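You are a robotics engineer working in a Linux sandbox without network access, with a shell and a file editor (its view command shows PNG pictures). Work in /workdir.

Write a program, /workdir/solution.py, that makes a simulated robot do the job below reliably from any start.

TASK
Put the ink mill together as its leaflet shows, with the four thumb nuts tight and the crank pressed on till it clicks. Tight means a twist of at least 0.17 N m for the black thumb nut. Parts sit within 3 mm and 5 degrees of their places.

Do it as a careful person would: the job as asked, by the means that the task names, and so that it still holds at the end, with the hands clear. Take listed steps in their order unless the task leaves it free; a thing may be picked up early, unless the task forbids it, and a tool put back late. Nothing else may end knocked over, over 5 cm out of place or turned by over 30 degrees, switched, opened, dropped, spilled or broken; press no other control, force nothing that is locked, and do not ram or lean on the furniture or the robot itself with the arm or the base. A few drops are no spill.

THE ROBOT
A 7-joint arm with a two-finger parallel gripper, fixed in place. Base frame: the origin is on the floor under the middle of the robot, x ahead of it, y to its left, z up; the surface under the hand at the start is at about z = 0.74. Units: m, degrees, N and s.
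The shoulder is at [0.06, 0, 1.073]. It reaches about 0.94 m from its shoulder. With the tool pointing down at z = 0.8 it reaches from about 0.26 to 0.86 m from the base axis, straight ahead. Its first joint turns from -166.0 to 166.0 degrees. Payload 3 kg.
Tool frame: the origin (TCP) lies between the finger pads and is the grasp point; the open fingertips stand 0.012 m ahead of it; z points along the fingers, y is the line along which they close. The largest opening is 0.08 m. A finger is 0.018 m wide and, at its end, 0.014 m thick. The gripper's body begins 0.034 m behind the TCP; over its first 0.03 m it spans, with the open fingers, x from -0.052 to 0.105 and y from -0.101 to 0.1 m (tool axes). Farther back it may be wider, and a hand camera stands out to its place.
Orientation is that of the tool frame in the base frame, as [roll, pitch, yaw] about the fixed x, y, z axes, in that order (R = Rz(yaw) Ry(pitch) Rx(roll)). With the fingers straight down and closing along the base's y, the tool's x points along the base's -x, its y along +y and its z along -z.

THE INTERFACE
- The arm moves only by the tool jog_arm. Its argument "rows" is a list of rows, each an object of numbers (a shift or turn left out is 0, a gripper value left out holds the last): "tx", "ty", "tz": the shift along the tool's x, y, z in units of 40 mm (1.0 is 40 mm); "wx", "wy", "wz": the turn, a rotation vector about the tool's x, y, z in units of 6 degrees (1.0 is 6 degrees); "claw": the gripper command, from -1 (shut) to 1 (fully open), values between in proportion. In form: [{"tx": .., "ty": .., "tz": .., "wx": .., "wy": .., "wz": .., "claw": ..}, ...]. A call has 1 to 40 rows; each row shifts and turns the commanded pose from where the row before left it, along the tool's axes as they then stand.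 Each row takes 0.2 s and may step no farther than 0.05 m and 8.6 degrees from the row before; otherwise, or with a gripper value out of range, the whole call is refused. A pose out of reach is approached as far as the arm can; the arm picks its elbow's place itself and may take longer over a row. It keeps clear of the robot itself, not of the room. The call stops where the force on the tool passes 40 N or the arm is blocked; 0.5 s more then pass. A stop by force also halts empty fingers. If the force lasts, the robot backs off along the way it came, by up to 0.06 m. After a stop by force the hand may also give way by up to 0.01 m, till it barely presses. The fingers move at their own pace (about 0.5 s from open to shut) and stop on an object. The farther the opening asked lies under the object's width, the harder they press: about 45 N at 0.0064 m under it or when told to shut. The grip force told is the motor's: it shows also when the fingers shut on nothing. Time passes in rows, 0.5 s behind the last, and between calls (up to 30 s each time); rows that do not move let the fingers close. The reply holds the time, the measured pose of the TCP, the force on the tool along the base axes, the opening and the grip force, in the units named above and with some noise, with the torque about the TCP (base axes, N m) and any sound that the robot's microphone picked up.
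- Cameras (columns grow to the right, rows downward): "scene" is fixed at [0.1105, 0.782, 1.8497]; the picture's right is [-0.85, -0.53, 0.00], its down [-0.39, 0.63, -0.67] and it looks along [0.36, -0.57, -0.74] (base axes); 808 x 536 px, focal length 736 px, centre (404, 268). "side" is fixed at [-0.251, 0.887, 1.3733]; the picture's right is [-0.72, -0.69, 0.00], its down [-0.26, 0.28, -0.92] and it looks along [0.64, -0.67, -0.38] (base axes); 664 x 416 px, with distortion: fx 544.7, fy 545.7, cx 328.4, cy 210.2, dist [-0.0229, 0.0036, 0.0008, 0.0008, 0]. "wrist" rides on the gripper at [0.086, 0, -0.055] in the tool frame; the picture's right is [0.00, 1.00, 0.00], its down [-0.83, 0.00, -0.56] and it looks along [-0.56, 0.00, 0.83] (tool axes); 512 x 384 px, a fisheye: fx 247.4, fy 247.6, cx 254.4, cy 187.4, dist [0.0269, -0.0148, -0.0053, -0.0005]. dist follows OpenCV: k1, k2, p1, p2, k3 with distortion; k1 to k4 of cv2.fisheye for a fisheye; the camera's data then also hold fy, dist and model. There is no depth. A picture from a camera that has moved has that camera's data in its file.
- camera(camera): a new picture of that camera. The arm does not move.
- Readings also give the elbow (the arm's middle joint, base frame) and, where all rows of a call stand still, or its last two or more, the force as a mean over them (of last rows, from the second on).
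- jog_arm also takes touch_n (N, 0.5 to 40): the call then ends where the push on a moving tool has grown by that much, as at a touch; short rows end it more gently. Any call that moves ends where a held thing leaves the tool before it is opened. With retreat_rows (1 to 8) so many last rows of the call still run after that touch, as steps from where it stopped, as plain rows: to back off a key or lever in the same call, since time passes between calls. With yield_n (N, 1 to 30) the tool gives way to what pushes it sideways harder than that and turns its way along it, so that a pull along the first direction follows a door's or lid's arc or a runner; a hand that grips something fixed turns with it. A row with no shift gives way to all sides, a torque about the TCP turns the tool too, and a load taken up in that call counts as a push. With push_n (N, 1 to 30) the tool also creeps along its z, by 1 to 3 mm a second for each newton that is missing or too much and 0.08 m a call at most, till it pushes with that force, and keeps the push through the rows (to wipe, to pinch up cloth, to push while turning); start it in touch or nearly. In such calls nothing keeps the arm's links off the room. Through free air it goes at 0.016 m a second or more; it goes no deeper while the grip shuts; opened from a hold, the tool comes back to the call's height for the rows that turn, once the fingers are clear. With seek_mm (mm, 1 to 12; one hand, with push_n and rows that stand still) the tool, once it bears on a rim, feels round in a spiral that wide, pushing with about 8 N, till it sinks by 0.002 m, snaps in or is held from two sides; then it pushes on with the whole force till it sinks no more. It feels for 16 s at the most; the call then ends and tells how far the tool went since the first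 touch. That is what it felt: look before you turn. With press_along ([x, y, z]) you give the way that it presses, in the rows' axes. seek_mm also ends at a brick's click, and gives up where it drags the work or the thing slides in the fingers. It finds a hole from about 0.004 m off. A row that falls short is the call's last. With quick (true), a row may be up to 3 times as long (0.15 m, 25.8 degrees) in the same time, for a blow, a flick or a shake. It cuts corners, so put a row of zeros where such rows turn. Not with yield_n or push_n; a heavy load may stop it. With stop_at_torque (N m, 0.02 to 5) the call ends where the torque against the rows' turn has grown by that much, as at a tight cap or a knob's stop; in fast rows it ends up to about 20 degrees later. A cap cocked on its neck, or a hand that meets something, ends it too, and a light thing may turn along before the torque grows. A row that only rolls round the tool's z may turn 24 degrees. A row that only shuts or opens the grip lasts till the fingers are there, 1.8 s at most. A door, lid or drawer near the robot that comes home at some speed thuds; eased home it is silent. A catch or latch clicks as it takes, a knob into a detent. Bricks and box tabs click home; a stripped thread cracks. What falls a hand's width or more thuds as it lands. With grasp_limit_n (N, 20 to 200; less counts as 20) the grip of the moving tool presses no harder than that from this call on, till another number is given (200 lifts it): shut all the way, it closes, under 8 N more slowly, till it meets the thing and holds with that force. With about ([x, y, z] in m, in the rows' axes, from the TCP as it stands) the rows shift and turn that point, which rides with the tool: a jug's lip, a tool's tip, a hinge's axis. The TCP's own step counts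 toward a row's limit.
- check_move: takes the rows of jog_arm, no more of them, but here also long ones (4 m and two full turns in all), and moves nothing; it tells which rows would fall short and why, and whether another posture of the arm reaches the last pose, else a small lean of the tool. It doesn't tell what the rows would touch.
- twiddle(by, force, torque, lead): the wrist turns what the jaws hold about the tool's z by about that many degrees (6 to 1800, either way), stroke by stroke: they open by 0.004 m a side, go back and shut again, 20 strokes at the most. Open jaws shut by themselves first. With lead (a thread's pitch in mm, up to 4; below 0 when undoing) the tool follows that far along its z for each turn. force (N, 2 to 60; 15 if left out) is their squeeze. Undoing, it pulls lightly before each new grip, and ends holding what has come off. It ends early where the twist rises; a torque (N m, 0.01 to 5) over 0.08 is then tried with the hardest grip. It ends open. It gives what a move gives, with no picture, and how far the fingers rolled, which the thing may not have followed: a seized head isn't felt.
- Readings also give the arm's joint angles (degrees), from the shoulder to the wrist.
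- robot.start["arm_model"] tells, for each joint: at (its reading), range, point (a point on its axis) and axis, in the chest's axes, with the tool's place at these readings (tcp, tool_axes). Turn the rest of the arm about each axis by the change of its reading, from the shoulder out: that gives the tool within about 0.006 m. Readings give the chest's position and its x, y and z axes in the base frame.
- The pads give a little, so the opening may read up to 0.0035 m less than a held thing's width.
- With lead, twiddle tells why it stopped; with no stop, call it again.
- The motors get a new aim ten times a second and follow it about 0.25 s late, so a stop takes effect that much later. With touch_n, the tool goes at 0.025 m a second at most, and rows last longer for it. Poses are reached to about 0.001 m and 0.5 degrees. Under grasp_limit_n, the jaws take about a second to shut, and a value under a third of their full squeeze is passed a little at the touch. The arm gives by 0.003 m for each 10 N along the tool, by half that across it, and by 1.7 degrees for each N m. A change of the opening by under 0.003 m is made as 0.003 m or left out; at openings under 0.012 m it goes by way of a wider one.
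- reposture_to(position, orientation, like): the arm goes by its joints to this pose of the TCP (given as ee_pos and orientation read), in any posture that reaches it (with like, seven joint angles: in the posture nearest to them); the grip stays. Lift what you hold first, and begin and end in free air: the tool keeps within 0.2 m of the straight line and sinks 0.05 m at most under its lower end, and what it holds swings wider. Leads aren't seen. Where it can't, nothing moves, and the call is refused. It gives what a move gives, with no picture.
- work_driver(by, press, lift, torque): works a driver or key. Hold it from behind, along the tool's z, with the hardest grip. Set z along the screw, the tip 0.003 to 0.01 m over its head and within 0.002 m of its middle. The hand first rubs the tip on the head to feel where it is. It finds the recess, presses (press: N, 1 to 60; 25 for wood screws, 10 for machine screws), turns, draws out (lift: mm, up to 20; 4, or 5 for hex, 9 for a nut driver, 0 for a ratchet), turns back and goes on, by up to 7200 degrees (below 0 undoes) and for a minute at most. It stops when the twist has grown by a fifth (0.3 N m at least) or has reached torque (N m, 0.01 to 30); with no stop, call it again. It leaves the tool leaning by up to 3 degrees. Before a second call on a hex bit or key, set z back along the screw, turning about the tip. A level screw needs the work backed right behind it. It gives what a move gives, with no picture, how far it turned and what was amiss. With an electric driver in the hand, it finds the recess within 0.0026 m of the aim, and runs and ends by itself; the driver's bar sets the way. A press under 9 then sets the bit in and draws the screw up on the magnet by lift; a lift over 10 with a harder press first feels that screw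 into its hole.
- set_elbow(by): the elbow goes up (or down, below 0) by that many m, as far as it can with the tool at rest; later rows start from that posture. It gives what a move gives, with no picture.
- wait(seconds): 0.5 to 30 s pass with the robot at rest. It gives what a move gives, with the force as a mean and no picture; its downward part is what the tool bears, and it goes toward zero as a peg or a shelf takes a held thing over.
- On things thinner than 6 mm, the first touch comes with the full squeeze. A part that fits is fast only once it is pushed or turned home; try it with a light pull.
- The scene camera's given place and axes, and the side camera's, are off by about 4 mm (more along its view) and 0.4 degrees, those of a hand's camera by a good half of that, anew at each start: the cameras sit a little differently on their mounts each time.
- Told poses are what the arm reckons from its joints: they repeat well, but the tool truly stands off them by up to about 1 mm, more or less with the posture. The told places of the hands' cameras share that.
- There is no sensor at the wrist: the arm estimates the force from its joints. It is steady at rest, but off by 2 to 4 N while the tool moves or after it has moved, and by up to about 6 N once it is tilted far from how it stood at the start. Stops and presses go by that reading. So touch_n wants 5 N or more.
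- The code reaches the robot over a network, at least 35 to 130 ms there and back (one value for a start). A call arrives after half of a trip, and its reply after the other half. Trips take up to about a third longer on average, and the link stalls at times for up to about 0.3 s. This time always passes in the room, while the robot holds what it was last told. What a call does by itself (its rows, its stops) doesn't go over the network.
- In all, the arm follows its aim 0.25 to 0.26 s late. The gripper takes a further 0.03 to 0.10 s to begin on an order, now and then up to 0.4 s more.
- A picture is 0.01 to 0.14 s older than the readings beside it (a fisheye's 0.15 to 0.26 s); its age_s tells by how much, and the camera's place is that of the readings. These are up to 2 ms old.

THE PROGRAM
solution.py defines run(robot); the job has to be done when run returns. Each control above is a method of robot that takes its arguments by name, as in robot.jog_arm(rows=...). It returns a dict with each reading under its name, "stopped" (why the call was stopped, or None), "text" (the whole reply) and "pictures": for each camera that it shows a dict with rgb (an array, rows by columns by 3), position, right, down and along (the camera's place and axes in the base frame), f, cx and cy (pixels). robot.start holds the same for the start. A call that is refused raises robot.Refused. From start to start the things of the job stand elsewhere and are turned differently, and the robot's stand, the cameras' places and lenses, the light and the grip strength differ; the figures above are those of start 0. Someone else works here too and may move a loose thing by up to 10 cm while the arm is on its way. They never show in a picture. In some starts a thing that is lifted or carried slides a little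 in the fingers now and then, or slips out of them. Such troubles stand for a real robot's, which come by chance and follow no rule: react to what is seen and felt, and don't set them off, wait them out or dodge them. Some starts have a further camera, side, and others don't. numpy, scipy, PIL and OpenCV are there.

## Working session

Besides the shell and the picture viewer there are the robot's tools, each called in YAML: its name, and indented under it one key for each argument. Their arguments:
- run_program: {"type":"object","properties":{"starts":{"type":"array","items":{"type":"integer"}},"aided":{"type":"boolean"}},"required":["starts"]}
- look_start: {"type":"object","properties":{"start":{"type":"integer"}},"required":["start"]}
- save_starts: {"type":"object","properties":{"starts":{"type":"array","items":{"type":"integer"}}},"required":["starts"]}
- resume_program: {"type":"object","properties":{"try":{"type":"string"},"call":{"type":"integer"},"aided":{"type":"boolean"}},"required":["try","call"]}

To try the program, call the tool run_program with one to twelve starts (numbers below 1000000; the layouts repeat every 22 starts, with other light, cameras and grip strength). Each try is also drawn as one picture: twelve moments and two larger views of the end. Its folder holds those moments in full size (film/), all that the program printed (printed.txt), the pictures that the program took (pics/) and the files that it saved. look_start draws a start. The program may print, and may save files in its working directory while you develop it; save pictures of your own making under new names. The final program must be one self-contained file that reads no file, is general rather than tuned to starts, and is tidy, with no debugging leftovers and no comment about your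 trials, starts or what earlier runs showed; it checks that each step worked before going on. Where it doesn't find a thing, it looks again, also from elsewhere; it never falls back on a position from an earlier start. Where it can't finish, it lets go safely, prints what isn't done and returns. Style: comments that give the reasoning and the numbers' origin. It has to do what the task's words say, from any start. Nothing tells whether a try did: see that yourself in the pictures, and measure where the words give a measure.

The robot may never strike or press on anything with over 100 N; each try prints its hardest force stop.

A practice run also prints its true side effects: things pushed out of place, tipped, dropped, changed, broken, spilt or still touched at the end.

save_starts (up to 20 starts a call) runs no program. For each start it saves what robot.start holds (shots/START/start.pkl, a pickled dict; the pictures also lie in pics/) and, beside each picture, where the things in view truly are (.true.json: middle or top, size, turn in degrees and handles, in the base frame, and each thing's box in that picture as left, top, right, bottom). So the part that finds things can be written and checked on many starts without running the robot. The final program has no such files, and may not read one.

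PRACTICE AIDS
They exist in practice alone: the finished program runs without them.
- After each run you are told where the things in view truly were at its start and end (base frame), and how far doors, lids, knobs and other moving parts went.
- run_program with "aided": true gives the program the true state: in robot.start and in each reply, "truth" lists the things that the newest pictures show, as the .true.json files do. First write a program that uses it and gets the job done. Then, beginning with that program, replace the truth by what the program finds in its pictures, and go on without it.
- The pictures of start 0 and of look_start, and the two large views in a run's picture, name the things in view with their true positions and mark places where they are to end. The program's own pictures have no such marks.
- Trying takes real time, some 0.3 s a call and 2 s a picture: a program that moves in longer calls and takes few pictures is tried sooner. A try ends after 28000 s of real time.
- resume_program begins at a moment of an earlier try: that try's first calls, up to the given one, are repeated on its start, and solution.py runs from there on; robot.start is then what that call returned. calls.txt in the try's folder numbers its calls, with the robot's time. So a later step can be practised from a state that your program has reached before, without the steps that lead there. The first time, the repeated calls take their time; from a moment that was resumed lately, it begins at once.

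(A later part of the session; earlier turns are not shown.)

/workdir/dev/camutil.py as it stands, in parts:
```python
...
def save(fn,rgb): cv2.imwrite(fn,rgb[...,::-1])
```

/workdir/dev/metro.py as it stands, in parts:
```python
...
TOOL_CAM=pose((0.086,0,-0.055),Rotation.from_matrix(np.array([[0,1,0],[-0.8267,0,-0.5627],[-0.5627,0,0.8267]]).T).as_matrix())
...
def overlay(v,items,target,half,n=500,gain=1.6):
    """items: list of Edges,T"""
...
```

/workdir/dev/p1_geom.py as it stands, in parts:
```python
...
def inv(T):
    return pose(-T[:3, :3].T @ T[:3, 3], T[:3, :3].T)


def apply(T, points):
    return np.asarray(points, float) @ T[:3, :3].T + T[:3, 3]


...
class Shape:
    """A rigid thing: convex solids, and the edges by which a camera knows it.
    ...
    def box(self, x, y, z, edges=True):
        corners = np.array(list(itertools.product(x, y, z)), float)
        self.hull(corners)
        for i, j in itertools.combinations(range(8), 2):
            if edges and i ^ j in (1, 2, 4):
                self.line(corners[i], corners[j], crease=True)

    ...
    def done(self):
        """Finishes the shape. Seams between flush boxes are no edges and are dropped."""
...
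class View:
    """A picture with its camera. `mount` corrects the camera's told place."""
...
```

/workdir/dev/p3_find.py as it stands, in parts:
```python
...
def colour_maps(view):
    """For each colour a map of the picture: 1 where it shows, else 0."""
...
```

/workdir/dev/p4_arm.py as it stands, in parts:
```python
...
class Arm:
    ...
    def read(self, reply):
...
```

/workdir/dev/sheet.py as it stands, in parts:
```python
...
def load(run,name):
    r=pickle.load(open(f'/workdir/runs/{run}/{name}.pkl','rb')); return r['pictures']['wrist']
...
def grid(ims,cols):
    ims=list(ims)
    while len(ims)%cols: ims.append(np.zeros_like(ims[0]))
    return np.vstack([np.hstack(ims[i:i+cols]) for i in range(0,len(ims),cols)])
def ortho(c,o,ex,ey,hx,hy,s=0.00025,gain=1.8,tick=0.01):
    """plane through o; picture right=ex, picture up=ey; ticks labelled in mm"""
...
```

```bash
cd /workdir; cat dev/x_dev.py dev/x_exp.py; cat runs/005_start3/printed.txt | head -150; ls runs/005_start3 runs/005_start3/*/ | head -80
```

```text
import pickle,time
np.set_printoptions(precision=2,suppress=True,linewidth=170)
def show(tag,a,T=None):
    T=a.aim if T is None else T
    x=numbers(inv(T)@a.T)
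    print(tag,a.text.split('\n')[0],'err',x[:3]*1000,np.degrees(x[3:]),'F',a.force,'w',a.width,a.squeeze,a.stopped or '')
def keep(robot,name,cam='wrist'):
    rep=robot.camera(camera=cam); pickle.dump(rep,open(f'{name}.pkl','wb')); return rep['pictures'][cam]

def run(robot):
    a=Arm(robot)
    def go(T):
        x0,x1=polar(a.aim),polar(T); n=int(max(gap(a.aim,T)[0]/0.035,np.abs(x1-x0)[[1,3,4,5]].sum()/7))+1
        a.follow([from_polar(x0+(x1-x0)*k/n) for k in range(1,n+1)])
        print(a.joints,posture(a.T)[2:],posture(a.T)[0],a.text.split('elbow: ')[1].split('\n')[0],a.stopped)
    for i,R in enumerate([turn(EZ,115)@turn(EY,-40),turn(EZ,115),turn(EZ,25),turn(EZ,205)@turn(EX,30)]):
        go(shift(0.40,0.12,1.2)@R@DOWN); a.follow([a.aim])
        keep(robot,f'handw{i}'); keep(robot,f'hands{i}','scene'); keep(robot,f'handd{i}','side')
    for x in [(0.8,20,0.9,0,-25,170),(0.85,20,0.86,0,-35,150),(0.8,20,0.86,20,-20,130),(0.8,20,0.86,-20,-20,130),(0.79,20,0.88,0,0,0),(0.6,20,0.88,25,0,0),(0.3,20,0.88,0,0,0)]:
        go(from_polar(np.array(x)))
    go(shift(0.45,0.3,0.9)@DOWN)
    T=shift(0.45,0.3,0.8)@DOWN
    a.follow(straight(a.aim,T,0.03)); show('down',a)
    for k in range(2): a.follow([a.aim]); show('still',a)
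    for k in range(6): a.follow([a.aim@shift(0.00025)]); show('x+.25',a,T)
    for k in range(6): a.follow([a.aim@shift(0,0.00025)]); show('y+.25',a,T)
    for k in range(6):
        a.follow([a.aim@motion(-0.7*numbers(inv(T)@a.T))]); show('servo',a,T)
    for k in range(6):
        T=T@shift(z=0.003); a.follow([a.aim@shift(z=0.003)]); show('z+3',a,T)
    a.follow([a.aim],opening=0.0); show('shut',a,T)
    a.follow(straight(a.aim,a.aim@shift(z=0.04),0.002),touch_n=6); show('touch',a,T); print(a.text)
    a.follow([a.aim]*3); show('still',a,T)
    for k in range(5): a.follow([a.aim@shift(z=-0.0005)]*3); show('up',a,T); print(a.T[2,3])
    a.follow(straight(a.aim,a.aim@shift(z=-0.005),0.005)); show('up',a,T)
    a.follow(straight(a.aim,a.aim@shift(z=0.01),0.0007),touch_n=5); show('touch slow',a,T); print(a.T[2,3])
    a.follow(straight(a.aim,a.aim@shift(z=-0.004),0.005)); show('up',a,T)
    a.follow([a.aim]*12,push_n=5); show('push',a,T); print(a.text)
    a.follow([a.aim]*3); show('still',a,T)
    a.follow([a.aim@shift(z=-0.01)]); show('up',a,T)
    a.follow(straight(a.aim,a.aim@shift(z=-0.1),0.03),opening=0.08)
[  46.1  -38.3  -35.7  133.8   18.5   84.6 -100.2] (np.float64(93.52253988489589), np.float64(-81.4913591590722)) [ 0.04 -0.24  1.3 ] [-0.0049, -0.1371, 1.3631] None
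[ 39.2 -37.4 -14.7 133.4  -8.9  83.1 -86.6] (np.float64(94.87583499918816), np.float64(-95.74100582430526)) [-0.05 -0.04  1.38] [-0.027, -0.098, 1.3719] None
[ 18.6 -36.    0.7 133.8   0.3  82.1  -5.9] (np.float64(94.71142120034168), np.float64(-5.571116496119089)) [-0.05 -0.04  1.38] [-0.0531, -0.0371, 1.3771] None
[  54.5  -36.4  -14.2  134.6  -36.5   91.5 -159. ] (np.float64(89.31565308163309), np.float64(-194.8372630259995)) [-0.11  0.12  1.33] [0.0049, -0.112, 1.375] None
[  30.7   47.   -12.9   83.1   18.    26.5 -180.9] (np.float64(37.647511381566424), np.float64(-170.35178158169117)) [0.33 0.1  1.24] [0.315, 0.1298, 1.23] None
[  29.8   60.1  -12.4   70.3   24.7   16.4 -164.8] (np.float64(26.6018647518212), np.float64(-149.95834612201705)) [0.35 0.11 1.17] [0.3411, 0.141, 1.161] None
[  20.    52.7   -3.1   74.8   38.1   38.5 -158.9] (np.float64(45.173280546983435), np.float64(-139.89172992637492)) [0.36 0.02 1.19] [0.3449, 0.099, 1.199] None
[  47.5   58.9  -34.4   76.5   10.2   33.4 -125.8] (np.float64(45.11535098783441), np.float64(-120.34215842816299)) [0.31 0.18 1.19] [0.3009, 0.1939, 1.1781] None
[ 38.5  67.4 -39.7  49.6  38.2  73.  -12.1] (np.float64(80.14838918651385), np.float64(0.09480055413919786)) [0.36 0.11 1.16] [0.3399, 0.156, 1.136] None
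[ 50.2  32.5 -39.1 111.4  54.7  59.5 -41.3] (np.float64(54.20974689283392), np.float64(-7.9776626271357145)) [ 0.29 -0.06  1.3 ] [0.2431, 0.1388, 1.305] None
[ 49.1 -22.4 -38.2 172.8 -30.1  28.2  20. ] (np.float64(37.77677463568197), np.float64(0.06782461506696791)) [ 0.03 -0.01  1.4 ] [0.0591, -0.0788, 1.3901] None
[ 68.3   8.  -30.1 138.8   6.7  34.5  32.7] (np.float64(46.86252299167905), np.float64(37.54586556124002)) [0.15 0.07 1.38] [0.141, 0.091, 1.3761] None
down t: 45.2 err [-0.6 -0.1  1.7] [ 0.   0.1 -0.1] F [-0.3  0.4  1.3] w 0.08 0.0 
still t: 46.0 err [-0.4 -0.2  1.4] [-0.   0.  -0.1] F [-0.4  0.4  1.4] w 0.08 0.1 
still t: 46.8 err [-0.4 -0.2  1.3] [-0.   0.  -0.1] F [-0.4  0.4  1.4] w 0.08 0.0 
x+.25 t: 47.7 err [-0.4 -0.2  1.4] [-0.   0.  -0.1] F [-0.3  0.3  1.5] w 0.08 0.2 
x+.25 t: 48.5 err [-0.1  1.   1.3] [-0.   0.  -0.2] F [-0.3 -0.1  1.4] w 0.08 0.0 
x+.25 t: 49.3 err [-0.1  0.9  1.4] [-0.   0.  -0.1] F [-0.2 -0.2  1.4] w 0.08 0.1 
x+.25 t: 50.1 err [0.9 0.4 1.3] [-0.   0.  -0.1] F [-0.4  0.2  1.1] w 0.08 0.0 
x+.25 t: 50.9 err [0.8 0.5 1.3] [-0.   0.  -0.1] F [-0.4  0.2  1.1] w 0.08 0.1 
x+.25 t: 51.7 err [0.8 0.5 1.3] [-0.   0.  -0.1] F [-0.4  0.2  1.1] w 0.08 0.1 
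y+.25 t: 52.6 err [0.8 0.5 1.3] [-0.   0.  -0.1] F [-0.4  0.2  1.1] w 0.08 0.0 
y+.25 t: 53.4 err [0.8 0.5 1.3] [-0.   0.  -0.1] F [-0.4  0.2  1.1] w 0.08 0.0 
y+.25 t: 54.2 err [0.8 0.5 1.3] [-0.   0.  -0.1] F [-0.4  0.2  1.1] w 0.08 0.0 
y+.25 t: 55.0 err [1.4 1.4 1.2] [-0.   0.  -0.2] F [-0.5 -0.3  0.9] w 0.08 0.1 
y+.25 t: 55.8 err [1.4 1.3 1.3] [-0.   0.  -0.1] F [-0.5 -0.3  0.8] w 0.08 0.0 
y+.25 t: 56.6 err [1.3 1.3 1.3] [-0.   0.  -0.1] F [-0.6 -0.3  0.8] w 0.08 0.1 
servo t: 57.5 err [0.1 0.7 0.3] [-0.   0.  -0.2] F [-1.4 -0.6  0.3] w 0.08 0.0 
servo t: 58.3 err [0.1 0.7 0.4] [-0.   0.  -0.1] F [-1.3 -0.6  0.4] w 0.08 0.0 
servo t: 59.1 err [-0.4 -0.2 -0.5] [-0.   0.  -0.2] F [-1.  -0.8  0.4] w 0.08 0.2 
servo t: 59.9 err [-0.4 -0.2 -0.4] [-0.  -0.   0.4] F [-0.8 -0.7  0.9] w 0.08 0.0 
servo t: 60.7 err [ 0.5 -0.1  0.1] [-0.   0.  -0.1] F [ 0.7 -0.2  1.3] w 0.08 0.1 
servo t: 61.6 err [0.6 0.  0.1] [-0.   0.  -0.1] F [ 0.5 -0.1  1.2] w 0.08 0.0 
z+3 t: 62.4 err [ 0.7  0.3 -0.1] [-0.   0.  -0.1] F [ 0.1 -0.9  1.1] w 0.08 0.1 
z+3 t: 63.2 err [0.6 0.3 0.6] [-0.   0.  -0.1] F [-0.7 -0.2  2. ] w 0.08 0.0 
z+3 t: 64.1 err [ 0.6 -0.1  0.4] [-0.   0.  -0.1] F [-0.2  0.8  0.6] w 0.08 0.1 
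z+3 t: 64.9 err [ 0.2 -0.4  0. ] [-0.   0.  -0.1] F [0.3 1.1 0.6] w 0.08 0.0 
z+3 t: 65.7 err [ 0.4 -0.2 -0.3] [-0.   0.  -0.1] F [ 0.3 -0.2  0.7] w 0.08 0.0 
z+3 t: 66.5 err [ 0.8 -0.1  0.1] [ 0.   0.1 -0.1] F [ 0.5 -0.3  0.5] w 0.08 0.1 
shut t: 67.8 err [ 0.7 -0.2  0. ] [-0.   0.  -0.1] F [ 0.4 -0.5  0.4] w 0.0 29.7 
touch t: 72.0 err [ 0.4  0.3 30.3] [-0.   0.  -0.1] F [-0.7 -1.3  0.8] w 0.0 28.9 stopped in row 18: the force on the tool changed by as much as was asked; the commanded pose now lies on the row's line, as far along as the tool got
t: 72.0
ee_pos: [0.4496, 0.3003, 0.7517]
orientation: [180.0, 0.0, -179.9]
contact_force: [-0.7, -1.3, 0.8]
wrist_torque: [0.12, -0.04, 0.03]
width: 0.0
finger_force: 28.9
joint angles: [58.5, 30.9, -16.4, 134.7, 28.9, 17.5, 16.4]
elbow: [0.2, 0.184, 1.3029]
joints allow a turn about the tool's z of: [130.0, -290.0]
chest position: [0.0001, -0.0, 1.073]
chest axes: [[1.0, 0.0, 0.0], [0.0, 1.0, 0.0], [0.0, 0.0, 1.0]]
stopped in row 18: the force on the tool changed by as much as was asked; the commanded pose now lies on the row's line, as far along as the tool got
still t: 73.2 err [ 0.3  0.3 30.3] [-0.   0.  -0.1] F [-0.8 -1.4  0.9] w 0.0 29.7 
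up t: 74.4 err [ 0.3  0.3 30.3] [-0.   0.  -0.1] F [-0.8 -1.4  0.9] w 0.0 28.8 
0.7517
up t: 75.6 err [ 0.4  0.2 29. ] [-0.   0.  -0.1] F [-0.5 -1.4  0.5] w 0.0 29.2 
0.753
up t: 76.9 err [ 0.4  0.2 29. ] [-0.   0.  -0.1] F [-0.5 -1.4  0.4] w 0.0 29.7 
0.753
up t: 78.1 err [ 0.4  0.2 28. ] [-0.   0.  -0.1] F [-0.6 -1.8 -0.2] w 0.0 29.2 
0.754
up t: 79.3 err [ 0.4  0.2 28. ] [-0.   0.  -0.1] F [-0.6 -1.9 -0.2] w 0.0 29.3 
0.754
up t: 80.3 err [ 0.1  0.3 22.5] [-0.   0.  -0.1] F [ 0.3 -0.8  1.1] w 0.0 29.7 
touch slow t: 83.6 err [ 0.6  0.3 29.9] [-0.   0.  -0.1] F [-0.5 -1.3  1.9] w 0.0 29.9 stopped in row 13: the force on the tool changed by as much as was asked; the commanded pose now lies on the row's line, as far along as the tool got
0.7521
up t: 84.4 err [ 0.4  0.3 26.5] [-0.   0.  -0.1] F [-0.8 -1.1  1.4] w 0.0 28.9 
push t: 87.5 err [ 0.9  0.1 30.2] [-0.   0.  -0.1] F [-1.1 -1.3  4.7] w 0.0 29.6 
t: 87.5
ee_pos: [0.4491, 0.3001, 0.7518]
orientation: [180.0, 0.0, -179.9]
contact_force: [-1.1, -1.3, 4.7]
mean force: [-1.02, -1.37, 3.55]
wrist_torque: [-0.03, -0.05, 0.12]
width: 0.0
finger_force: 29.6
joint angles: [58.4, 30.9, -16.3, 134.7, 28.7, 17.5, 16.6]
elbow: [0.2, 0.184, 1.304]
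joints allow a turn about the tool's z of: [130.0, -290.0]
chest position: [-0.0, -0.0, 1.073]
chest axes: [[1.0, 0.0, 0.0001], [0.0, 1.0, 0.0], [-0.0001, 0.0, 1.0]]
still t: 88.7 err [ 0.9  0.1 30.2] [-0.   0.  -0.1] F [-1.2 -1.3  4.6] w 0.0 29.3 
up t: 89.5 err [ 0.6 -0.2 21.7] [-0.   0.  -0.1] F [-0.5 -0.1  0.7] w 0.0 29.8 
runs/005_start3:
calls.txt
film
film.png
handd0.pkl
handd1.pkl
handd2.pkl
handd3.pkl
hands0.pkl
hands1.pkl
hands2.pkl
hands3.pkl
handw0.pkl
handw1.pkl
handw2.pkl
handw3.pkl
pics
printed.txt
solution.py

runs/005_start3/film/:
00_0s.png
01_6s.png
02_9s.png
03_21s.png
04_28s.png
05_37s.png
06_49s.png
07_55s.png
08_67s.png
09_78s.png
10_84s.png
11_91s.png

runs/005_start3/pics/:
000_scene.json
000_scene.png
000_side.json
000_side.png
000_wrist.json
000_wrist.png
004_wrist.json
004_wrist.png
005_scene.json
005_scene.png
006_side.json
006_side.png
009_wrist.json
009_wrist.png
010_scene.json
010_scene.png
011_side.json
011_side.png
014_wrist.json
014_wrist.png
015_scene.json
015_scene.png
016_side.json
016_side.png
020_wrist.json
020_wrist.png
021_scene.json
021_scene.png
022_side.json
022_side.png
```

```bash
cd /workdir; cat dev/sheet.py dev/metro.py dev/camutil.py dev/t6.py dev/t7.py | head -330
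```

```text
import sys; sys.path.insert(0,'/workdir/dev')
from camutil import *
def load(run,name):
    r=pickle.load(open(f'/workdir/runs/{run}/{name}.pkl','rb')); return r['pictures']['wrist']
def virt(c,target,half,n=400,gain=1.5):
    """upright pinhole close-up of target"""
    t=np.array(target,float); z=t-c['position']; z/=np.linalg.norm(z)
    x=np.cross(z,[0,0,1.]) if abs(z[2])<0.995 else -np.array(c['right']); x=x-z*(x@z); x/=np.linalg.norm(x); y=np.cross(z,x)
    s=2*half/n
    im=rectify(c,t-x*half-y*half,x*s,y*s,n,n)
    return np.clip(im*float(gain),0,255).astype(np.uint8)
def grid(ims,cols):
    ims=list(ims)
    while len(ims)%cols: ims.append(np.zeros_like(ims[0]))
    return np.vstack([np.hstack(ims[i:i+cols]) for i in range(0,len(ims),cols)])
def ortho(c,o,ex,ey,hx,hy,s=0.00025,gain=1.8,tick=0.01):
    """plane through o; picture right=ex, picture up=ey; ticks labelled in mm"""
    o=np.array(o,float); ex=np.array(ex,float); ey=np.array(ey,float)
    w,h=int(2*hx/s),int(2*hy/s)
    im=np.clip(rectify(c,o-ex*hx+ey*hy,ex*s,-ey*s,w,h)*float(gain),0,255).astype(np.uint8)
    for i in range(-int(hx/tick),int(hx/tick)+1):
        u=int(round((hx+i*tick)/s))
        cv2.putText(im,str(round(i*tick*1000)),(u-8,10),0,0.33,(255,255,0),1)
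        for j in range(-int(hy/tick),int(hy/tick)+1):
            v=int(round((hy-j*tick)/s))
            cv2.circle(im,(u,v),1,(255,0,255) if i and j else (255,255,0),-1)
            if i==0: cv2.putText(im,str(round(j*tick*1000)),(0,v+3),0,0.33,(255,255,0),1)
    return im
import sys,pickle; sys.path.insert(0,'/workdir/dev')
from p1_geom import *
from sheet import load,grid,save,ortho,virt
np.set_printoptions(precision=2,suppress=True,linewidth=150)
TOOL_CAM=pose((0.086,0,-0.055),Rotation.from_matrix(np.array([[0,1,0],[-0.8267,0,-0.5627],[-0.5627,0,0.8267]]).T).as_matrix())
def fingers(w=80):
    s=Shape()
    for k in (-1,1):
        s.hull([(x,k*(w/2+y),z) for x,y,z in itertools.product((-10,10),(-2,16),(-10,13))]+[(x,k*(w/2+y),-40) for x in(-12,12) for y in (0,28)])
    s.box((-20,20),(-105,105),(-70,-33),False)
    return s.done()
FING=fingers()
def overlay(v,items,target,half,n=500,gain=1.6):
    """items: list of Edges,T"""
    t=np.array(target,float); z=unit(t-v.eye)
    x=unit(np.cross(z,EZ)) if abs(z[2])<0.995 else unit(-v.T[:3,0]+z*(v.T[:3,0]@z)); y=np.cross(z,x)
    g=(np.arange(n)+0.5)/n*2-1
    P=t+half*(g[None,:,None]*x+g[:,None,None]*y)
    im=np.clip(v.sample(v.project(P),v.rgb).astype(float)*gain,0,255).astype(np.uint8)
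    im=np.ascontiguousarray(im)
    for e,T in items:
        W=apply(T,e.points)-v.eye; W=W/(W@z)[:,None]*((t-v.eye)@z)
        uv=np.c_[W@x,W@y]/half*n/2+n/2-0.5
        m=e.misses(T)
        for p,mm,s in zip(uv,m,e.strength):
            cv2.circle(im,(int(p[0]*16),int(p[1]*16)),12,(0,255,255) if abs(mm)<0.8 and s>6 else (255,0,0),-1,cv2.LINE_AA,4)
    return im
def fitdims(build,d0,pics,T0,mount,free=None,fitmount=False,posefree=(0,1,5),reaches=(6,4,3,2,2,2),cover=None,verbose=True,widths=None):
    keys=[k for k in d0 if free is None or k in free]; d={k:v+(0.0137*(i%7+1) if k in keys else 0) for i,(k,v) in enumerate(d0.items())}; T=T0.copy(); pf=list(posefree)
    for reach in reaches:
        vs=[View(p,mount) for p in pics]; s=build(d)
        es=[Edges(v,s,T,reach,[(FING if widths is None else fingers(widths[i]),v.told@inv(TOOL_CAM))]+(cover or [])) for i,v in enumerate(vs)]
        base=[s.outline(apply(inv(T),v.eye))[0] for v in vs]
        D=[]
        for k in keys:
            for eps in (1e-3,-1e-3,3e-5):
                s2=build({**d,k:d[k]+eps}); o=[s2.outline(apply(inv(T),v.eye))[0] for v in vs]
                if o[0].shape==base[0].shape and np.abs(o[0]-base[0]).max()<1e-4: break
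            else: print('bad',k); o=base
            D.append([((a-b)/eps*1000)[e.index] for a,b,e in zip(o,base,es)])
        def un(x):
            y=np.zeros(6); y[pf]=x[:len(pf)]
            return T@motion(y),mount@motion(x[len(pf):len(pf)+6]),x[len(pf)+6:]
        def mis(x):
            Tn,M,dd=un(x)
            return np.concatenate([e.misses(Tn,e.view.told@M,e.points+sum(dd[j]*D[j][i] for j in range(len(keys)))) for i,e in enumerate(es)])
        sp=np.r_[[0.01 if i<3 else 0.1 for i in pf],np.array([3e-3]*3+[0.01]*3)*(1 if fitmount else 1e-5),[0.002 if reach<5 else 2e-4]*len(keys)]
        x,cov=solve(mis,np.concatenate([e.weight for e in es]),np.zeros(len(sp)),sp,reach*0.45,6)
        T,mount,dd=un(x)
        for k,v in zip(keys,dd): d[k]+=v*1000
    r=mis(x); w=np.concatenate([e.weight for e in es])
    sd=np.sqrt(np.diag(cov))[len(pf)+6:]*1000
    if verbose:
        print('pose',T[:3,3]*1000,Rotation.from_matrix(T[:3,:3]).as_euler('xyz',degrees=True),'mount',numbers(mount)[:3]*1000,np.degrees(numbers(mount)[3:]),'med|r|',np.median(np.abs(r[w>0.3])).round(3))
        print(' '.join(f'{k}={d[k]:.2f}({e:.2f})' for k,e in zip(keys,sd)))
    vs=[View(p,mount) for p in pics]; s=build(d)
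    es=[Edges(v,s,T,2,[(FING if widths is None else fingers(widths[i]),v.told@inv(TOOL_CAM))]+(cover or [])) for i,v in enumerate(vs)]
    return d,T,mount,es
def pc(p,M):
    v=View(p,M); return {**p,'position':v.eye,'right':v.T[:3,0],'down':v.T[:3,1],'along':v.T[:3,2]}
def hcat(ims):
    h=max(i.shape[0] for i in ims); return np.hstack([np.pad(i,((0,h-i.shape[0]),(0,0),(0,0))) for i in ims])
def vcat(ims):
    w=max(i.shape[1] for i in ims); return np.vstack([np.pad(i,((0,0),(0,w-i.shape[1]),(0,0))) for i in ims])
import numpy as np, cv2, json, pickle
def camR(c): return np.array([c['right'],c['down'],c['along']],float)
def project(c,P):
    P=np.atleast_2d(np.asarray(P,float)); q=(P-np.array(c['position']))@camR(c).T
    fy=c.get('fy',c['f'])
    if c.get('model')=='fisheye':
        r=np.hypot(q[:,0],q[:,1]); th=np.arctan2(r,q[:,2]); k=c['dist']
        td=th*(1+k[0]*th**2+k[1]*th**4+k[2]*th**6+k[3]*th**8); s=td/np.maximum(r,1e-12)
        x,y=q[:,0]*s,q[:,1]*s
    else:
        x,y=q[:,0]/q[:,2],q[:,1]/q[:,2]
        if 'dist' in c:
            k1,k2,p1,p2,k3=c['dist']; r2=x*x+y*y; g=1+k1*r2+k2*r2**2+k3*r2**3
            x,y=x*g+2*p1*x*y+p2*(r2+2*x*x),y*g+p1*(r2+2*y*y)+2*p2*x*y
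    return np.c_[c['f']*x+c['cx'],fy*y+c['cy']]
def rays(c,uv):
    uv=np.atleast_2d(np.asarray(uv,float)); fy=c.get('fy',c['f'])
    x=(uv[:,0]-c['cx'])/c['f']; y=(uv[:,1]-c['cy'])/fy
    if c.get('model')=='fisheye':
        td=np.hypot(x,y); th=td.copy(); k=c['dist']
        for _ in range(10): th=td/(1+k[0]*th**2+k[1]*th**4+k[2]*th**6+k[3]*th**8)
        s=np.sin(th)/np.maximum(td,1e-12); d=np.c_[x*s,y*s,np.cos(th)]
    else:
        d=np.c_[x,y,np.ones_like(x)]
    d=d@camR(c); return d/np.linalg.norm(d,axis=1,keepdims=True)
def onz(c,uv,z):
    d=rays(c,uv); p=np.array(c['position']); return p+d*((z-p[2])/d[:,2])[:,None]
def tri(cs,uvs):
    A=np.zeros((3,3));b=np.zeros(3)
    for c,uv in zip(cs,uvs):
        d=rays(c,uv)[0]; M=np.eye(3)-np.outer(d,d); A+=M; b+=M@np.array(c['position'])
    return np.linalg.solve(A,b)
def rectify(c,o,ex,ey,w,h,interp=cv2.INTER_CUBIC):
    u,v=np.meshgrid(np.arange(w),np.arange(h))
    P=np.array(o)+u.reshape(-1,1)*np.array(ex)+v.reshape(-1,1)*np.array(ey)
    m=project(c,P).astype(np.float32).reshape(h,w,2)
    return cv2.remap(c['rgb'],m[...,0],m[...,1],interp)
def save(fn,rgb): cv2.imwrite(fn,rgb[...,::-1])
import json,pickle
exec(open('p1_geom.py').read()+open('p2_shapes.py').read())
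from sheet import save,grid
np.set_printoptions(precision=2,suppress=True,linewidth=150)
SH=dict(dish=dish_shape(),block=block_shape(),white=roller_shape(0),grey=roller_shape(1),bar=bar_shape(),nut=nut_shape(),hopper=hopper_shape(),guard=guard_shape())
def truth(i):
    seen={}
    for c in ['scene','wrist','side']:
        for t in json.load(open(f'../shots/{i}/pics/000_{c}.true.json'))['things']: seen[tuple(t['centre'])]=t
    out=[]
    for t in seen.values():
        k=t['name'].split()[-1]; x,y,z=t['centre']; a=t['yaw']
        if k=='roller':
            k=t['name'].split()[0]
            if k=='white': T=shift(x,y,.7637)@turn(EZ,a+180)@shift(0,-0.0065,0)
            else: T=shift(x,y,.7637)@turn(EZ,a)@shift(0,0.001,0)
        else: T=shift(x,y,.74)@turn(EZ,a+90)
        out.append((k,T))
    return out
if __name__=='__main__':
  import collections
  S=collections.defaultdict(list)
  for i in range(20):
    st=pickle.load(open(f'../shots/{i}/start.pkl','rb'))
    for cam in ('scene','wrist'):
        v=View(st['pictures'][cam])
        g=np.stack(np.meshgrid(np.arange(0,v.size[0],6),np.arange(0,v.size[1],6)),-1).reshape(-1,2)
        P=v.on_level(g,.74); r=np.hypot(P[:,0]-.06,P[:,1]); ok=(r>.35)&(r<.75)&(P[:,0]>0.1)&v.inside(g)
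        ref=np.median(v.sample(g[ok]),0)
        if cam=='wrist' : print(i,ref,end=' ')
        S['table'].append(v.sample(g[ok])[::20]/ref)
        for k,T in truth(i):
            p,n,c=SH[k].skin(0.003); e=apply(inv(T),v.eye); vis=(np.sum(unit(e-p)*n,1)>0.5)&~SH[k].hides(p,e)
            px=v.project(apply(T,p)); vis&=v.inside(px,20)
            if cam=='wrist': vis&=px[:,1]<235
            for col in set(c)-{None}:
                m=vis&(c==col)
                if m.sum()>5: S[k+'/'+col].append(np.median(v.sample(px[m]),0)[None]/ref)
  print()
  for k,a in S.items():
    a=np.concatenate(a); hsv=cv2.cvtColor(a[None].astype(np.float32),cv2.COLOR_RGB2HSV)[0]; hsv[:,0]=(hsv[:,0]+60)%360-60
    print(k,len(a),'H',np.percentile(hsv[:,0],[10,25,50,75,90]),'S',np.percentile(hsv[:,1],[10,25,50,75,90]),'V',np.percentile(hsv[:,2],[10,25,50,75,90]))
exec(open('t6.py').read().split("if __name__")[0]+open('p3_find.py').read())
import time
FR=Kind('frame',frame_shape(),'green',360,grain=5)
ims=[];out={}
for i in range(20):
    st=pickle.load(open(f'../shots/{i}/start.pkl','rb')); v=View(st['pictures']['scene']); t0=time.time()
    res=[]
    for b in blobs(v,'green',[],0.008,0.08):
        for m,T in guesses(FR,v,b,FR.rests[0]):
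            T,s,cov=fit(FR.shape,[v],T,reaches=(4,3,2,2)); res.append((s*FR.likeness(v,T),m,s,T))
    res.sort(key=lambda r:-r[0]); T=res[0][3]; out[i]=T
    print(i,T[:2,3],round(heading(T[:3,0]),1),'r',np.hypot(T[0,3]-.06,T[1,3]).round(3),'az',round(heading(T[:3,3]-SHOULDER)),[(round(r[1],2),round(r[2],2),round(heading(r[3][:3,0]))) for r in res],round(time.time()-t0,1))
    g=np.mgrid[0.65:-0.65:-0.0035,0.45:-0.45:-0.0035].T
    P=apply(T,np.stack([g[...,1],g[...,0],0*g[...,0]],-1)); px=v.project(P)
    im=np.clip(v.sample(px,v.rgb)*v.inside(px)[...,None]*1.4,0,255).astype(np.uint8)
    ims.append(im)
pickle.dump(out,open('frames.pkl','wb'))
save('../pics/a.png',grid(ims,4))
for k in SH:
    A=np.array([[*apply(inv(out[i]),T[:3,3])[:2],heading((inv(out[i])@T)[:3,0])] for i in range(20) for kk,T in truth(i) if kk==k]); print(k,A.min(0),A.max(0))
```

View /workdir/runs/005_start3/pics/010_scene.png

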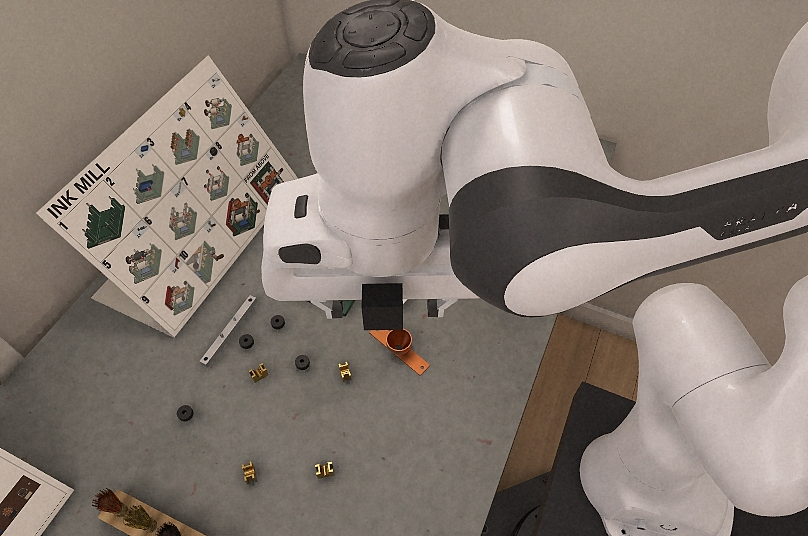

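```bash
cd /workdir/dev; cat > t8.py <<'E'
from metro import *
ims=[]
for i in range(4):
    w=pickle.load(open(f'../runs/005_start3/handw{i}.pkl','rb'))['pictures']['wrist']
    T=View(w).told@inv(TOOL_CAM)
    for n,c in (('hands','scene'),('handd','side')):
        v=View(pickle.load(open(f'../runs/005_start3/{n}{i}.pkl','rb'))['pictures'][c])
        s=Shape(4)
        s.box((-22,22),(-103,103),(-103,-37)); s.box((66,105),(-18,18),(-85,-45))
        s=s.done()
        class E: pass
        e=E(); e.points=s.points; e.misses=lambda T:np.zeros(len(s.points)); e.strength=np.full(len(s.points),10)
        ims.append(overlay(v,[(e,T)],apply(T,[0.02,0,-0.09]),0.17,n=440,gain=1.2))
save('../pics/a.png',grid(ims,4))
E
python t8.py
```

```text
(no output)
```

View /workdir/pics/a.png

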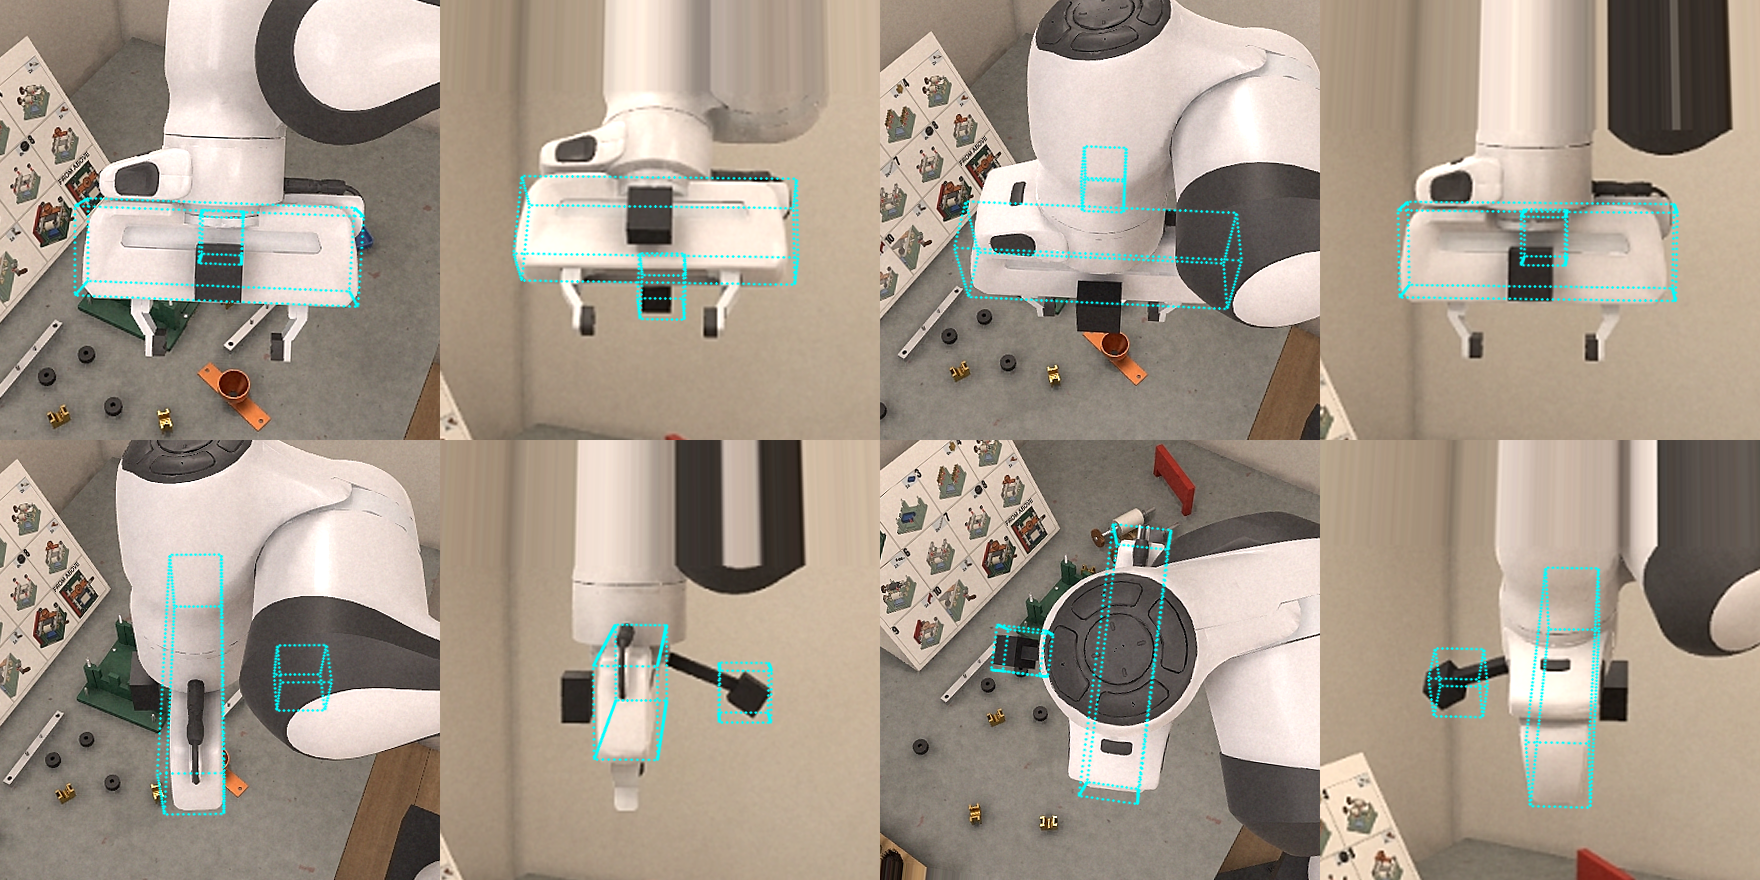

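```bash
cd /workdir/dev; cat > t8.py <<'E'
from metro import *
ims=[]
for i,n,c,ex,o,hx in ((1,'handd','side',(0,-1,0),(0,0,-0.07),0.13),(2,'handd','side',(1,0,0),(0,0,-0.07),0.13),(0,'hands','scene',(0,-1,0),(0,0,-0.07),0.13),(3,'handd','side',(-1,0,0),(0,0,-0.07),0.13)):
    w=pickle.load(open(f'../runs/005_start3/handw{i}.pkl','rb'))['pictures']['wrist']
    T=View(w).told@inv(TOOL_CAM)
    p=pickle.load(open(f'../runs/005_start3/{n}{i}.pkl','rb'))['pictures'][c]
    print(apply(inv(T),p['position']))
    ims.append(ortho(p,apply(T,o),T[:3,:3]@ex,-T[:3,2],hx,0.1,s=0.00033,gain=1.2))
save('../pics/a.png',grid(ims,2))
E
python t8.py
```

```text
[-0.89  0.05 -0.24]
[ 0.05  0.89 -0.24]
[-0.53  0.02 -0.18]
[-0.05 -0.65 -0.65]
```

View /workdir/pics/a.png

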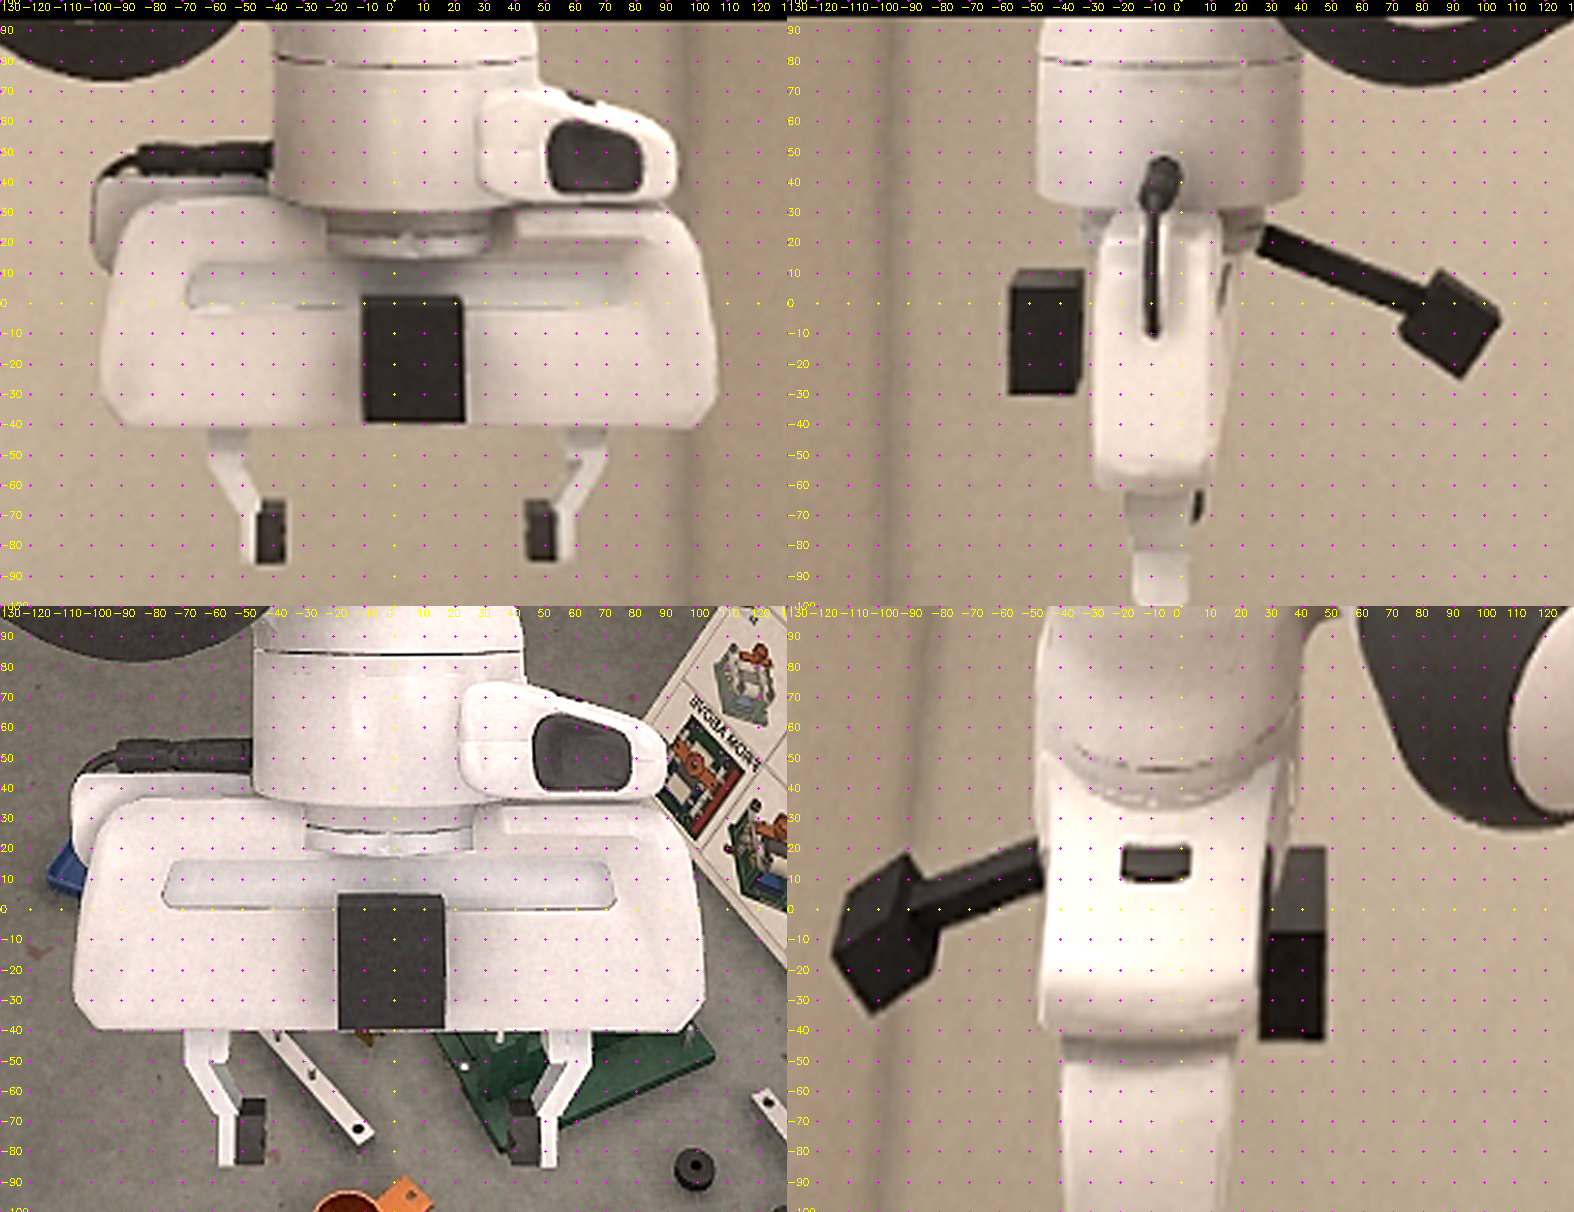

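```bash
cd /workdir/dev; cat > t8.py <<'E'
exec(open('t6.py').read().split("if __name__")[0]+open('p3_find.py').read())
ims=[]
for i in range(20):
    st=pickle.load(open(f'../shots/{i}/start.pkl','rb')); v=View(st['pictures']['scene'])
    print(i,list(st['pictures']),st['chest position'],st['arm_model'][0] if isinstance(st['arm_model'],list) else '',st['ee_pos'],v.eye,v.size)
    if i>=12: continue
    m=colour_maps(v); im=v.rgb.copy()
    im[m['white']]=im[m['white']]//2+np.array([0,120,120],np.uint8); im[m['table']]=im[m['table']]//2+np.array([0,0,120],np.uint8)
    ims.append(cv2.resize(im,(560,372),interpolation=cv2.INTER_AREA))
print(st['arm_model'])
save('../pics/a.png',grid(ims,3))
E
python t8.py
```

```text
0 ['scene', 'wrist', 'side'] [-0.0001, 0.0, 1.073]  [0.3976, -0.2957, 1.0181] [0.11 0.78 1.85] [808 536]
1 ['scene', 'wrist', 'side'] [-0.0001, 0.0002, 1.0729]  [0.3605, -0.2019, 1.0532] [0.34 0.5  1.66] [808 536]
2 ['scene', 'wrist', 'side'] [-0.0001, -0.0001, 1.0731]  [0.391, 0.126, 1.1237] [ 0.26 -0.36  1.64] [808 536]
3 ['scene', 'wrist', 'side'] [0.0001, -0.0, 1.073]  [0.5091, -0.1377, 1.0462] [0.26 0.38 1.68] [808 536]
4 ['scene', 'wrist', 'side'] [-0.0001, 0.0001, 1.0729]  [0.3874, -0.096, 1.0961] [0.14 0.51 1.48] [808 536]
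5 ['scene', 'wrist', 'side'] [-0.0001, 0.0, 1.0731]  [0.4364, -0.2685, 1.0847] [0.39 0.69 1.39] [808 536]
6 ['scene', 'wrist', 'side'] [-0.0, -0.0002, 1.0729]  [0.332, -0.199, 1.0682] [0.08 0.42 1.69] [808 536]
7 ['scene', 'wrist', 'side'] [-0.0001, -0.0, 1.0728]  [0.1973, 0.4458, 1.025] [0.2  0.92 1.54] [808 536]
8 ['scene', 'wrist', 'side'] [-0.0001, 0.0001, 1.073]  [0.419, -0.0114, 1.1234] [0.62 0.35 1.68] [808 536]
9 ['scene', 'wrist', 'side'] [-0.0, 0.0001, 1.073]  [0.402, -0.2904, 1.0856] [0.34 0.71 1.55] [808 536]
10 ['scene', 'wrist', 'side'] [0.0001, 0.0001, 1.0728]  [0.4319, 0.2219, 1.0753] [-0.35  0.62  1.67] [808 536]
11 ['scene', 'wrist', 'side'] [-0.0002, 0.0, 1.073]  [0.3777, -0.3045, 1.0637] [0.18 0.53 1.46] [808 536]
12 ['scene', 'wrist', 'side'] [0.0, -0.0, 1.073]  [0.3358, -0.2601, 1.0261] [0.34 0.76 1.63] [808 536]
13 ['scene', 'wrist', 'side'] [0.0002, 0.0, 1.0731]  [0.4261, 0.128, 1.0688] [ 0.12 -0.56  1.66] [808 536]
14 ['scene', 'wrist', 'side'] [0.0, -0.0001, 1.0728]  [0.1618, 0.4064, 1.1029] [0.05 0.96 1.53] [808 536]
15 ['scene', 'wrist', 'side'] [0.0001, -0.0001, 1.073]  [0.3766, 0.1991, 1.1212] [-0.27  0.63  2.  ] [808 536]
16 ['scene', 'wrist', 'side'] [0.0002, 0.0002, 1.0731]  [0.3989, -0.2871, 1.0999] [0.61 0.36 1.4 ] [808 536]
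17 ['scene', 'wrist', 'side'] [0.0001, 0.0001, 1.073]  [0.3997, 0.2753, 1.026] [-0.19  0.71  1.45] [808 536]
18 ['scene', 'wrist', 'side'] [0.0, 0.0001, 1.073]  [0.255, -0.4632, 1.0588] [0.1  0.19 1.76] [808 536]
19 ['scene', 'wrist', 'side'] [-0.0, 0.0002, 1.0728]  [-0.0222, 0.471, 1.0778] [0.1  1.1  1.44] [808 536]
{'at': [52.0, -17.35, 44.91, 130.82, 13.79, 62.35, 89.09], 'range': [[-164.0, 164.0], [-99.0, 99.0], [-164.0, 164.0], [6.0, 174.0], [-164.0, 164.0], [-33.0, 179.0], [-209.0, 119.0]], 'point': [[0.06, 0.0, 0.0], [0.06, 0.0, 0.0], [0.002, -0.0743, 0.3016], [-0.0096, 0.0055, 0.319], [-0.0233, 0.3831, 0.2118], [-0.0233, 0.3831, 0.2118], [-0.0219, 0.4711, 0.1048]], 'axis': [[0.0, 0.0, 1.0], [-0.788, 0.6156, 0.0], [-0.1836, -0.235, 0.9545], [-0.9729, -0.095, -0.2106], [0.0139, 0.8857, -0.4641], [-0.9999, 0.016, 0.0006], [-0.0006, 0.0001, -1.0]], 'slides': [False, False, False, False, False, False, False], 'tcp': [-0.022, 0.4711, 0.0048], 'tool_axes': [[-1.0, 0.0001, 0.0006], [0.0001, 1.0, 0.0001], [-0.0006, 0.0001, -1.0]]}
```

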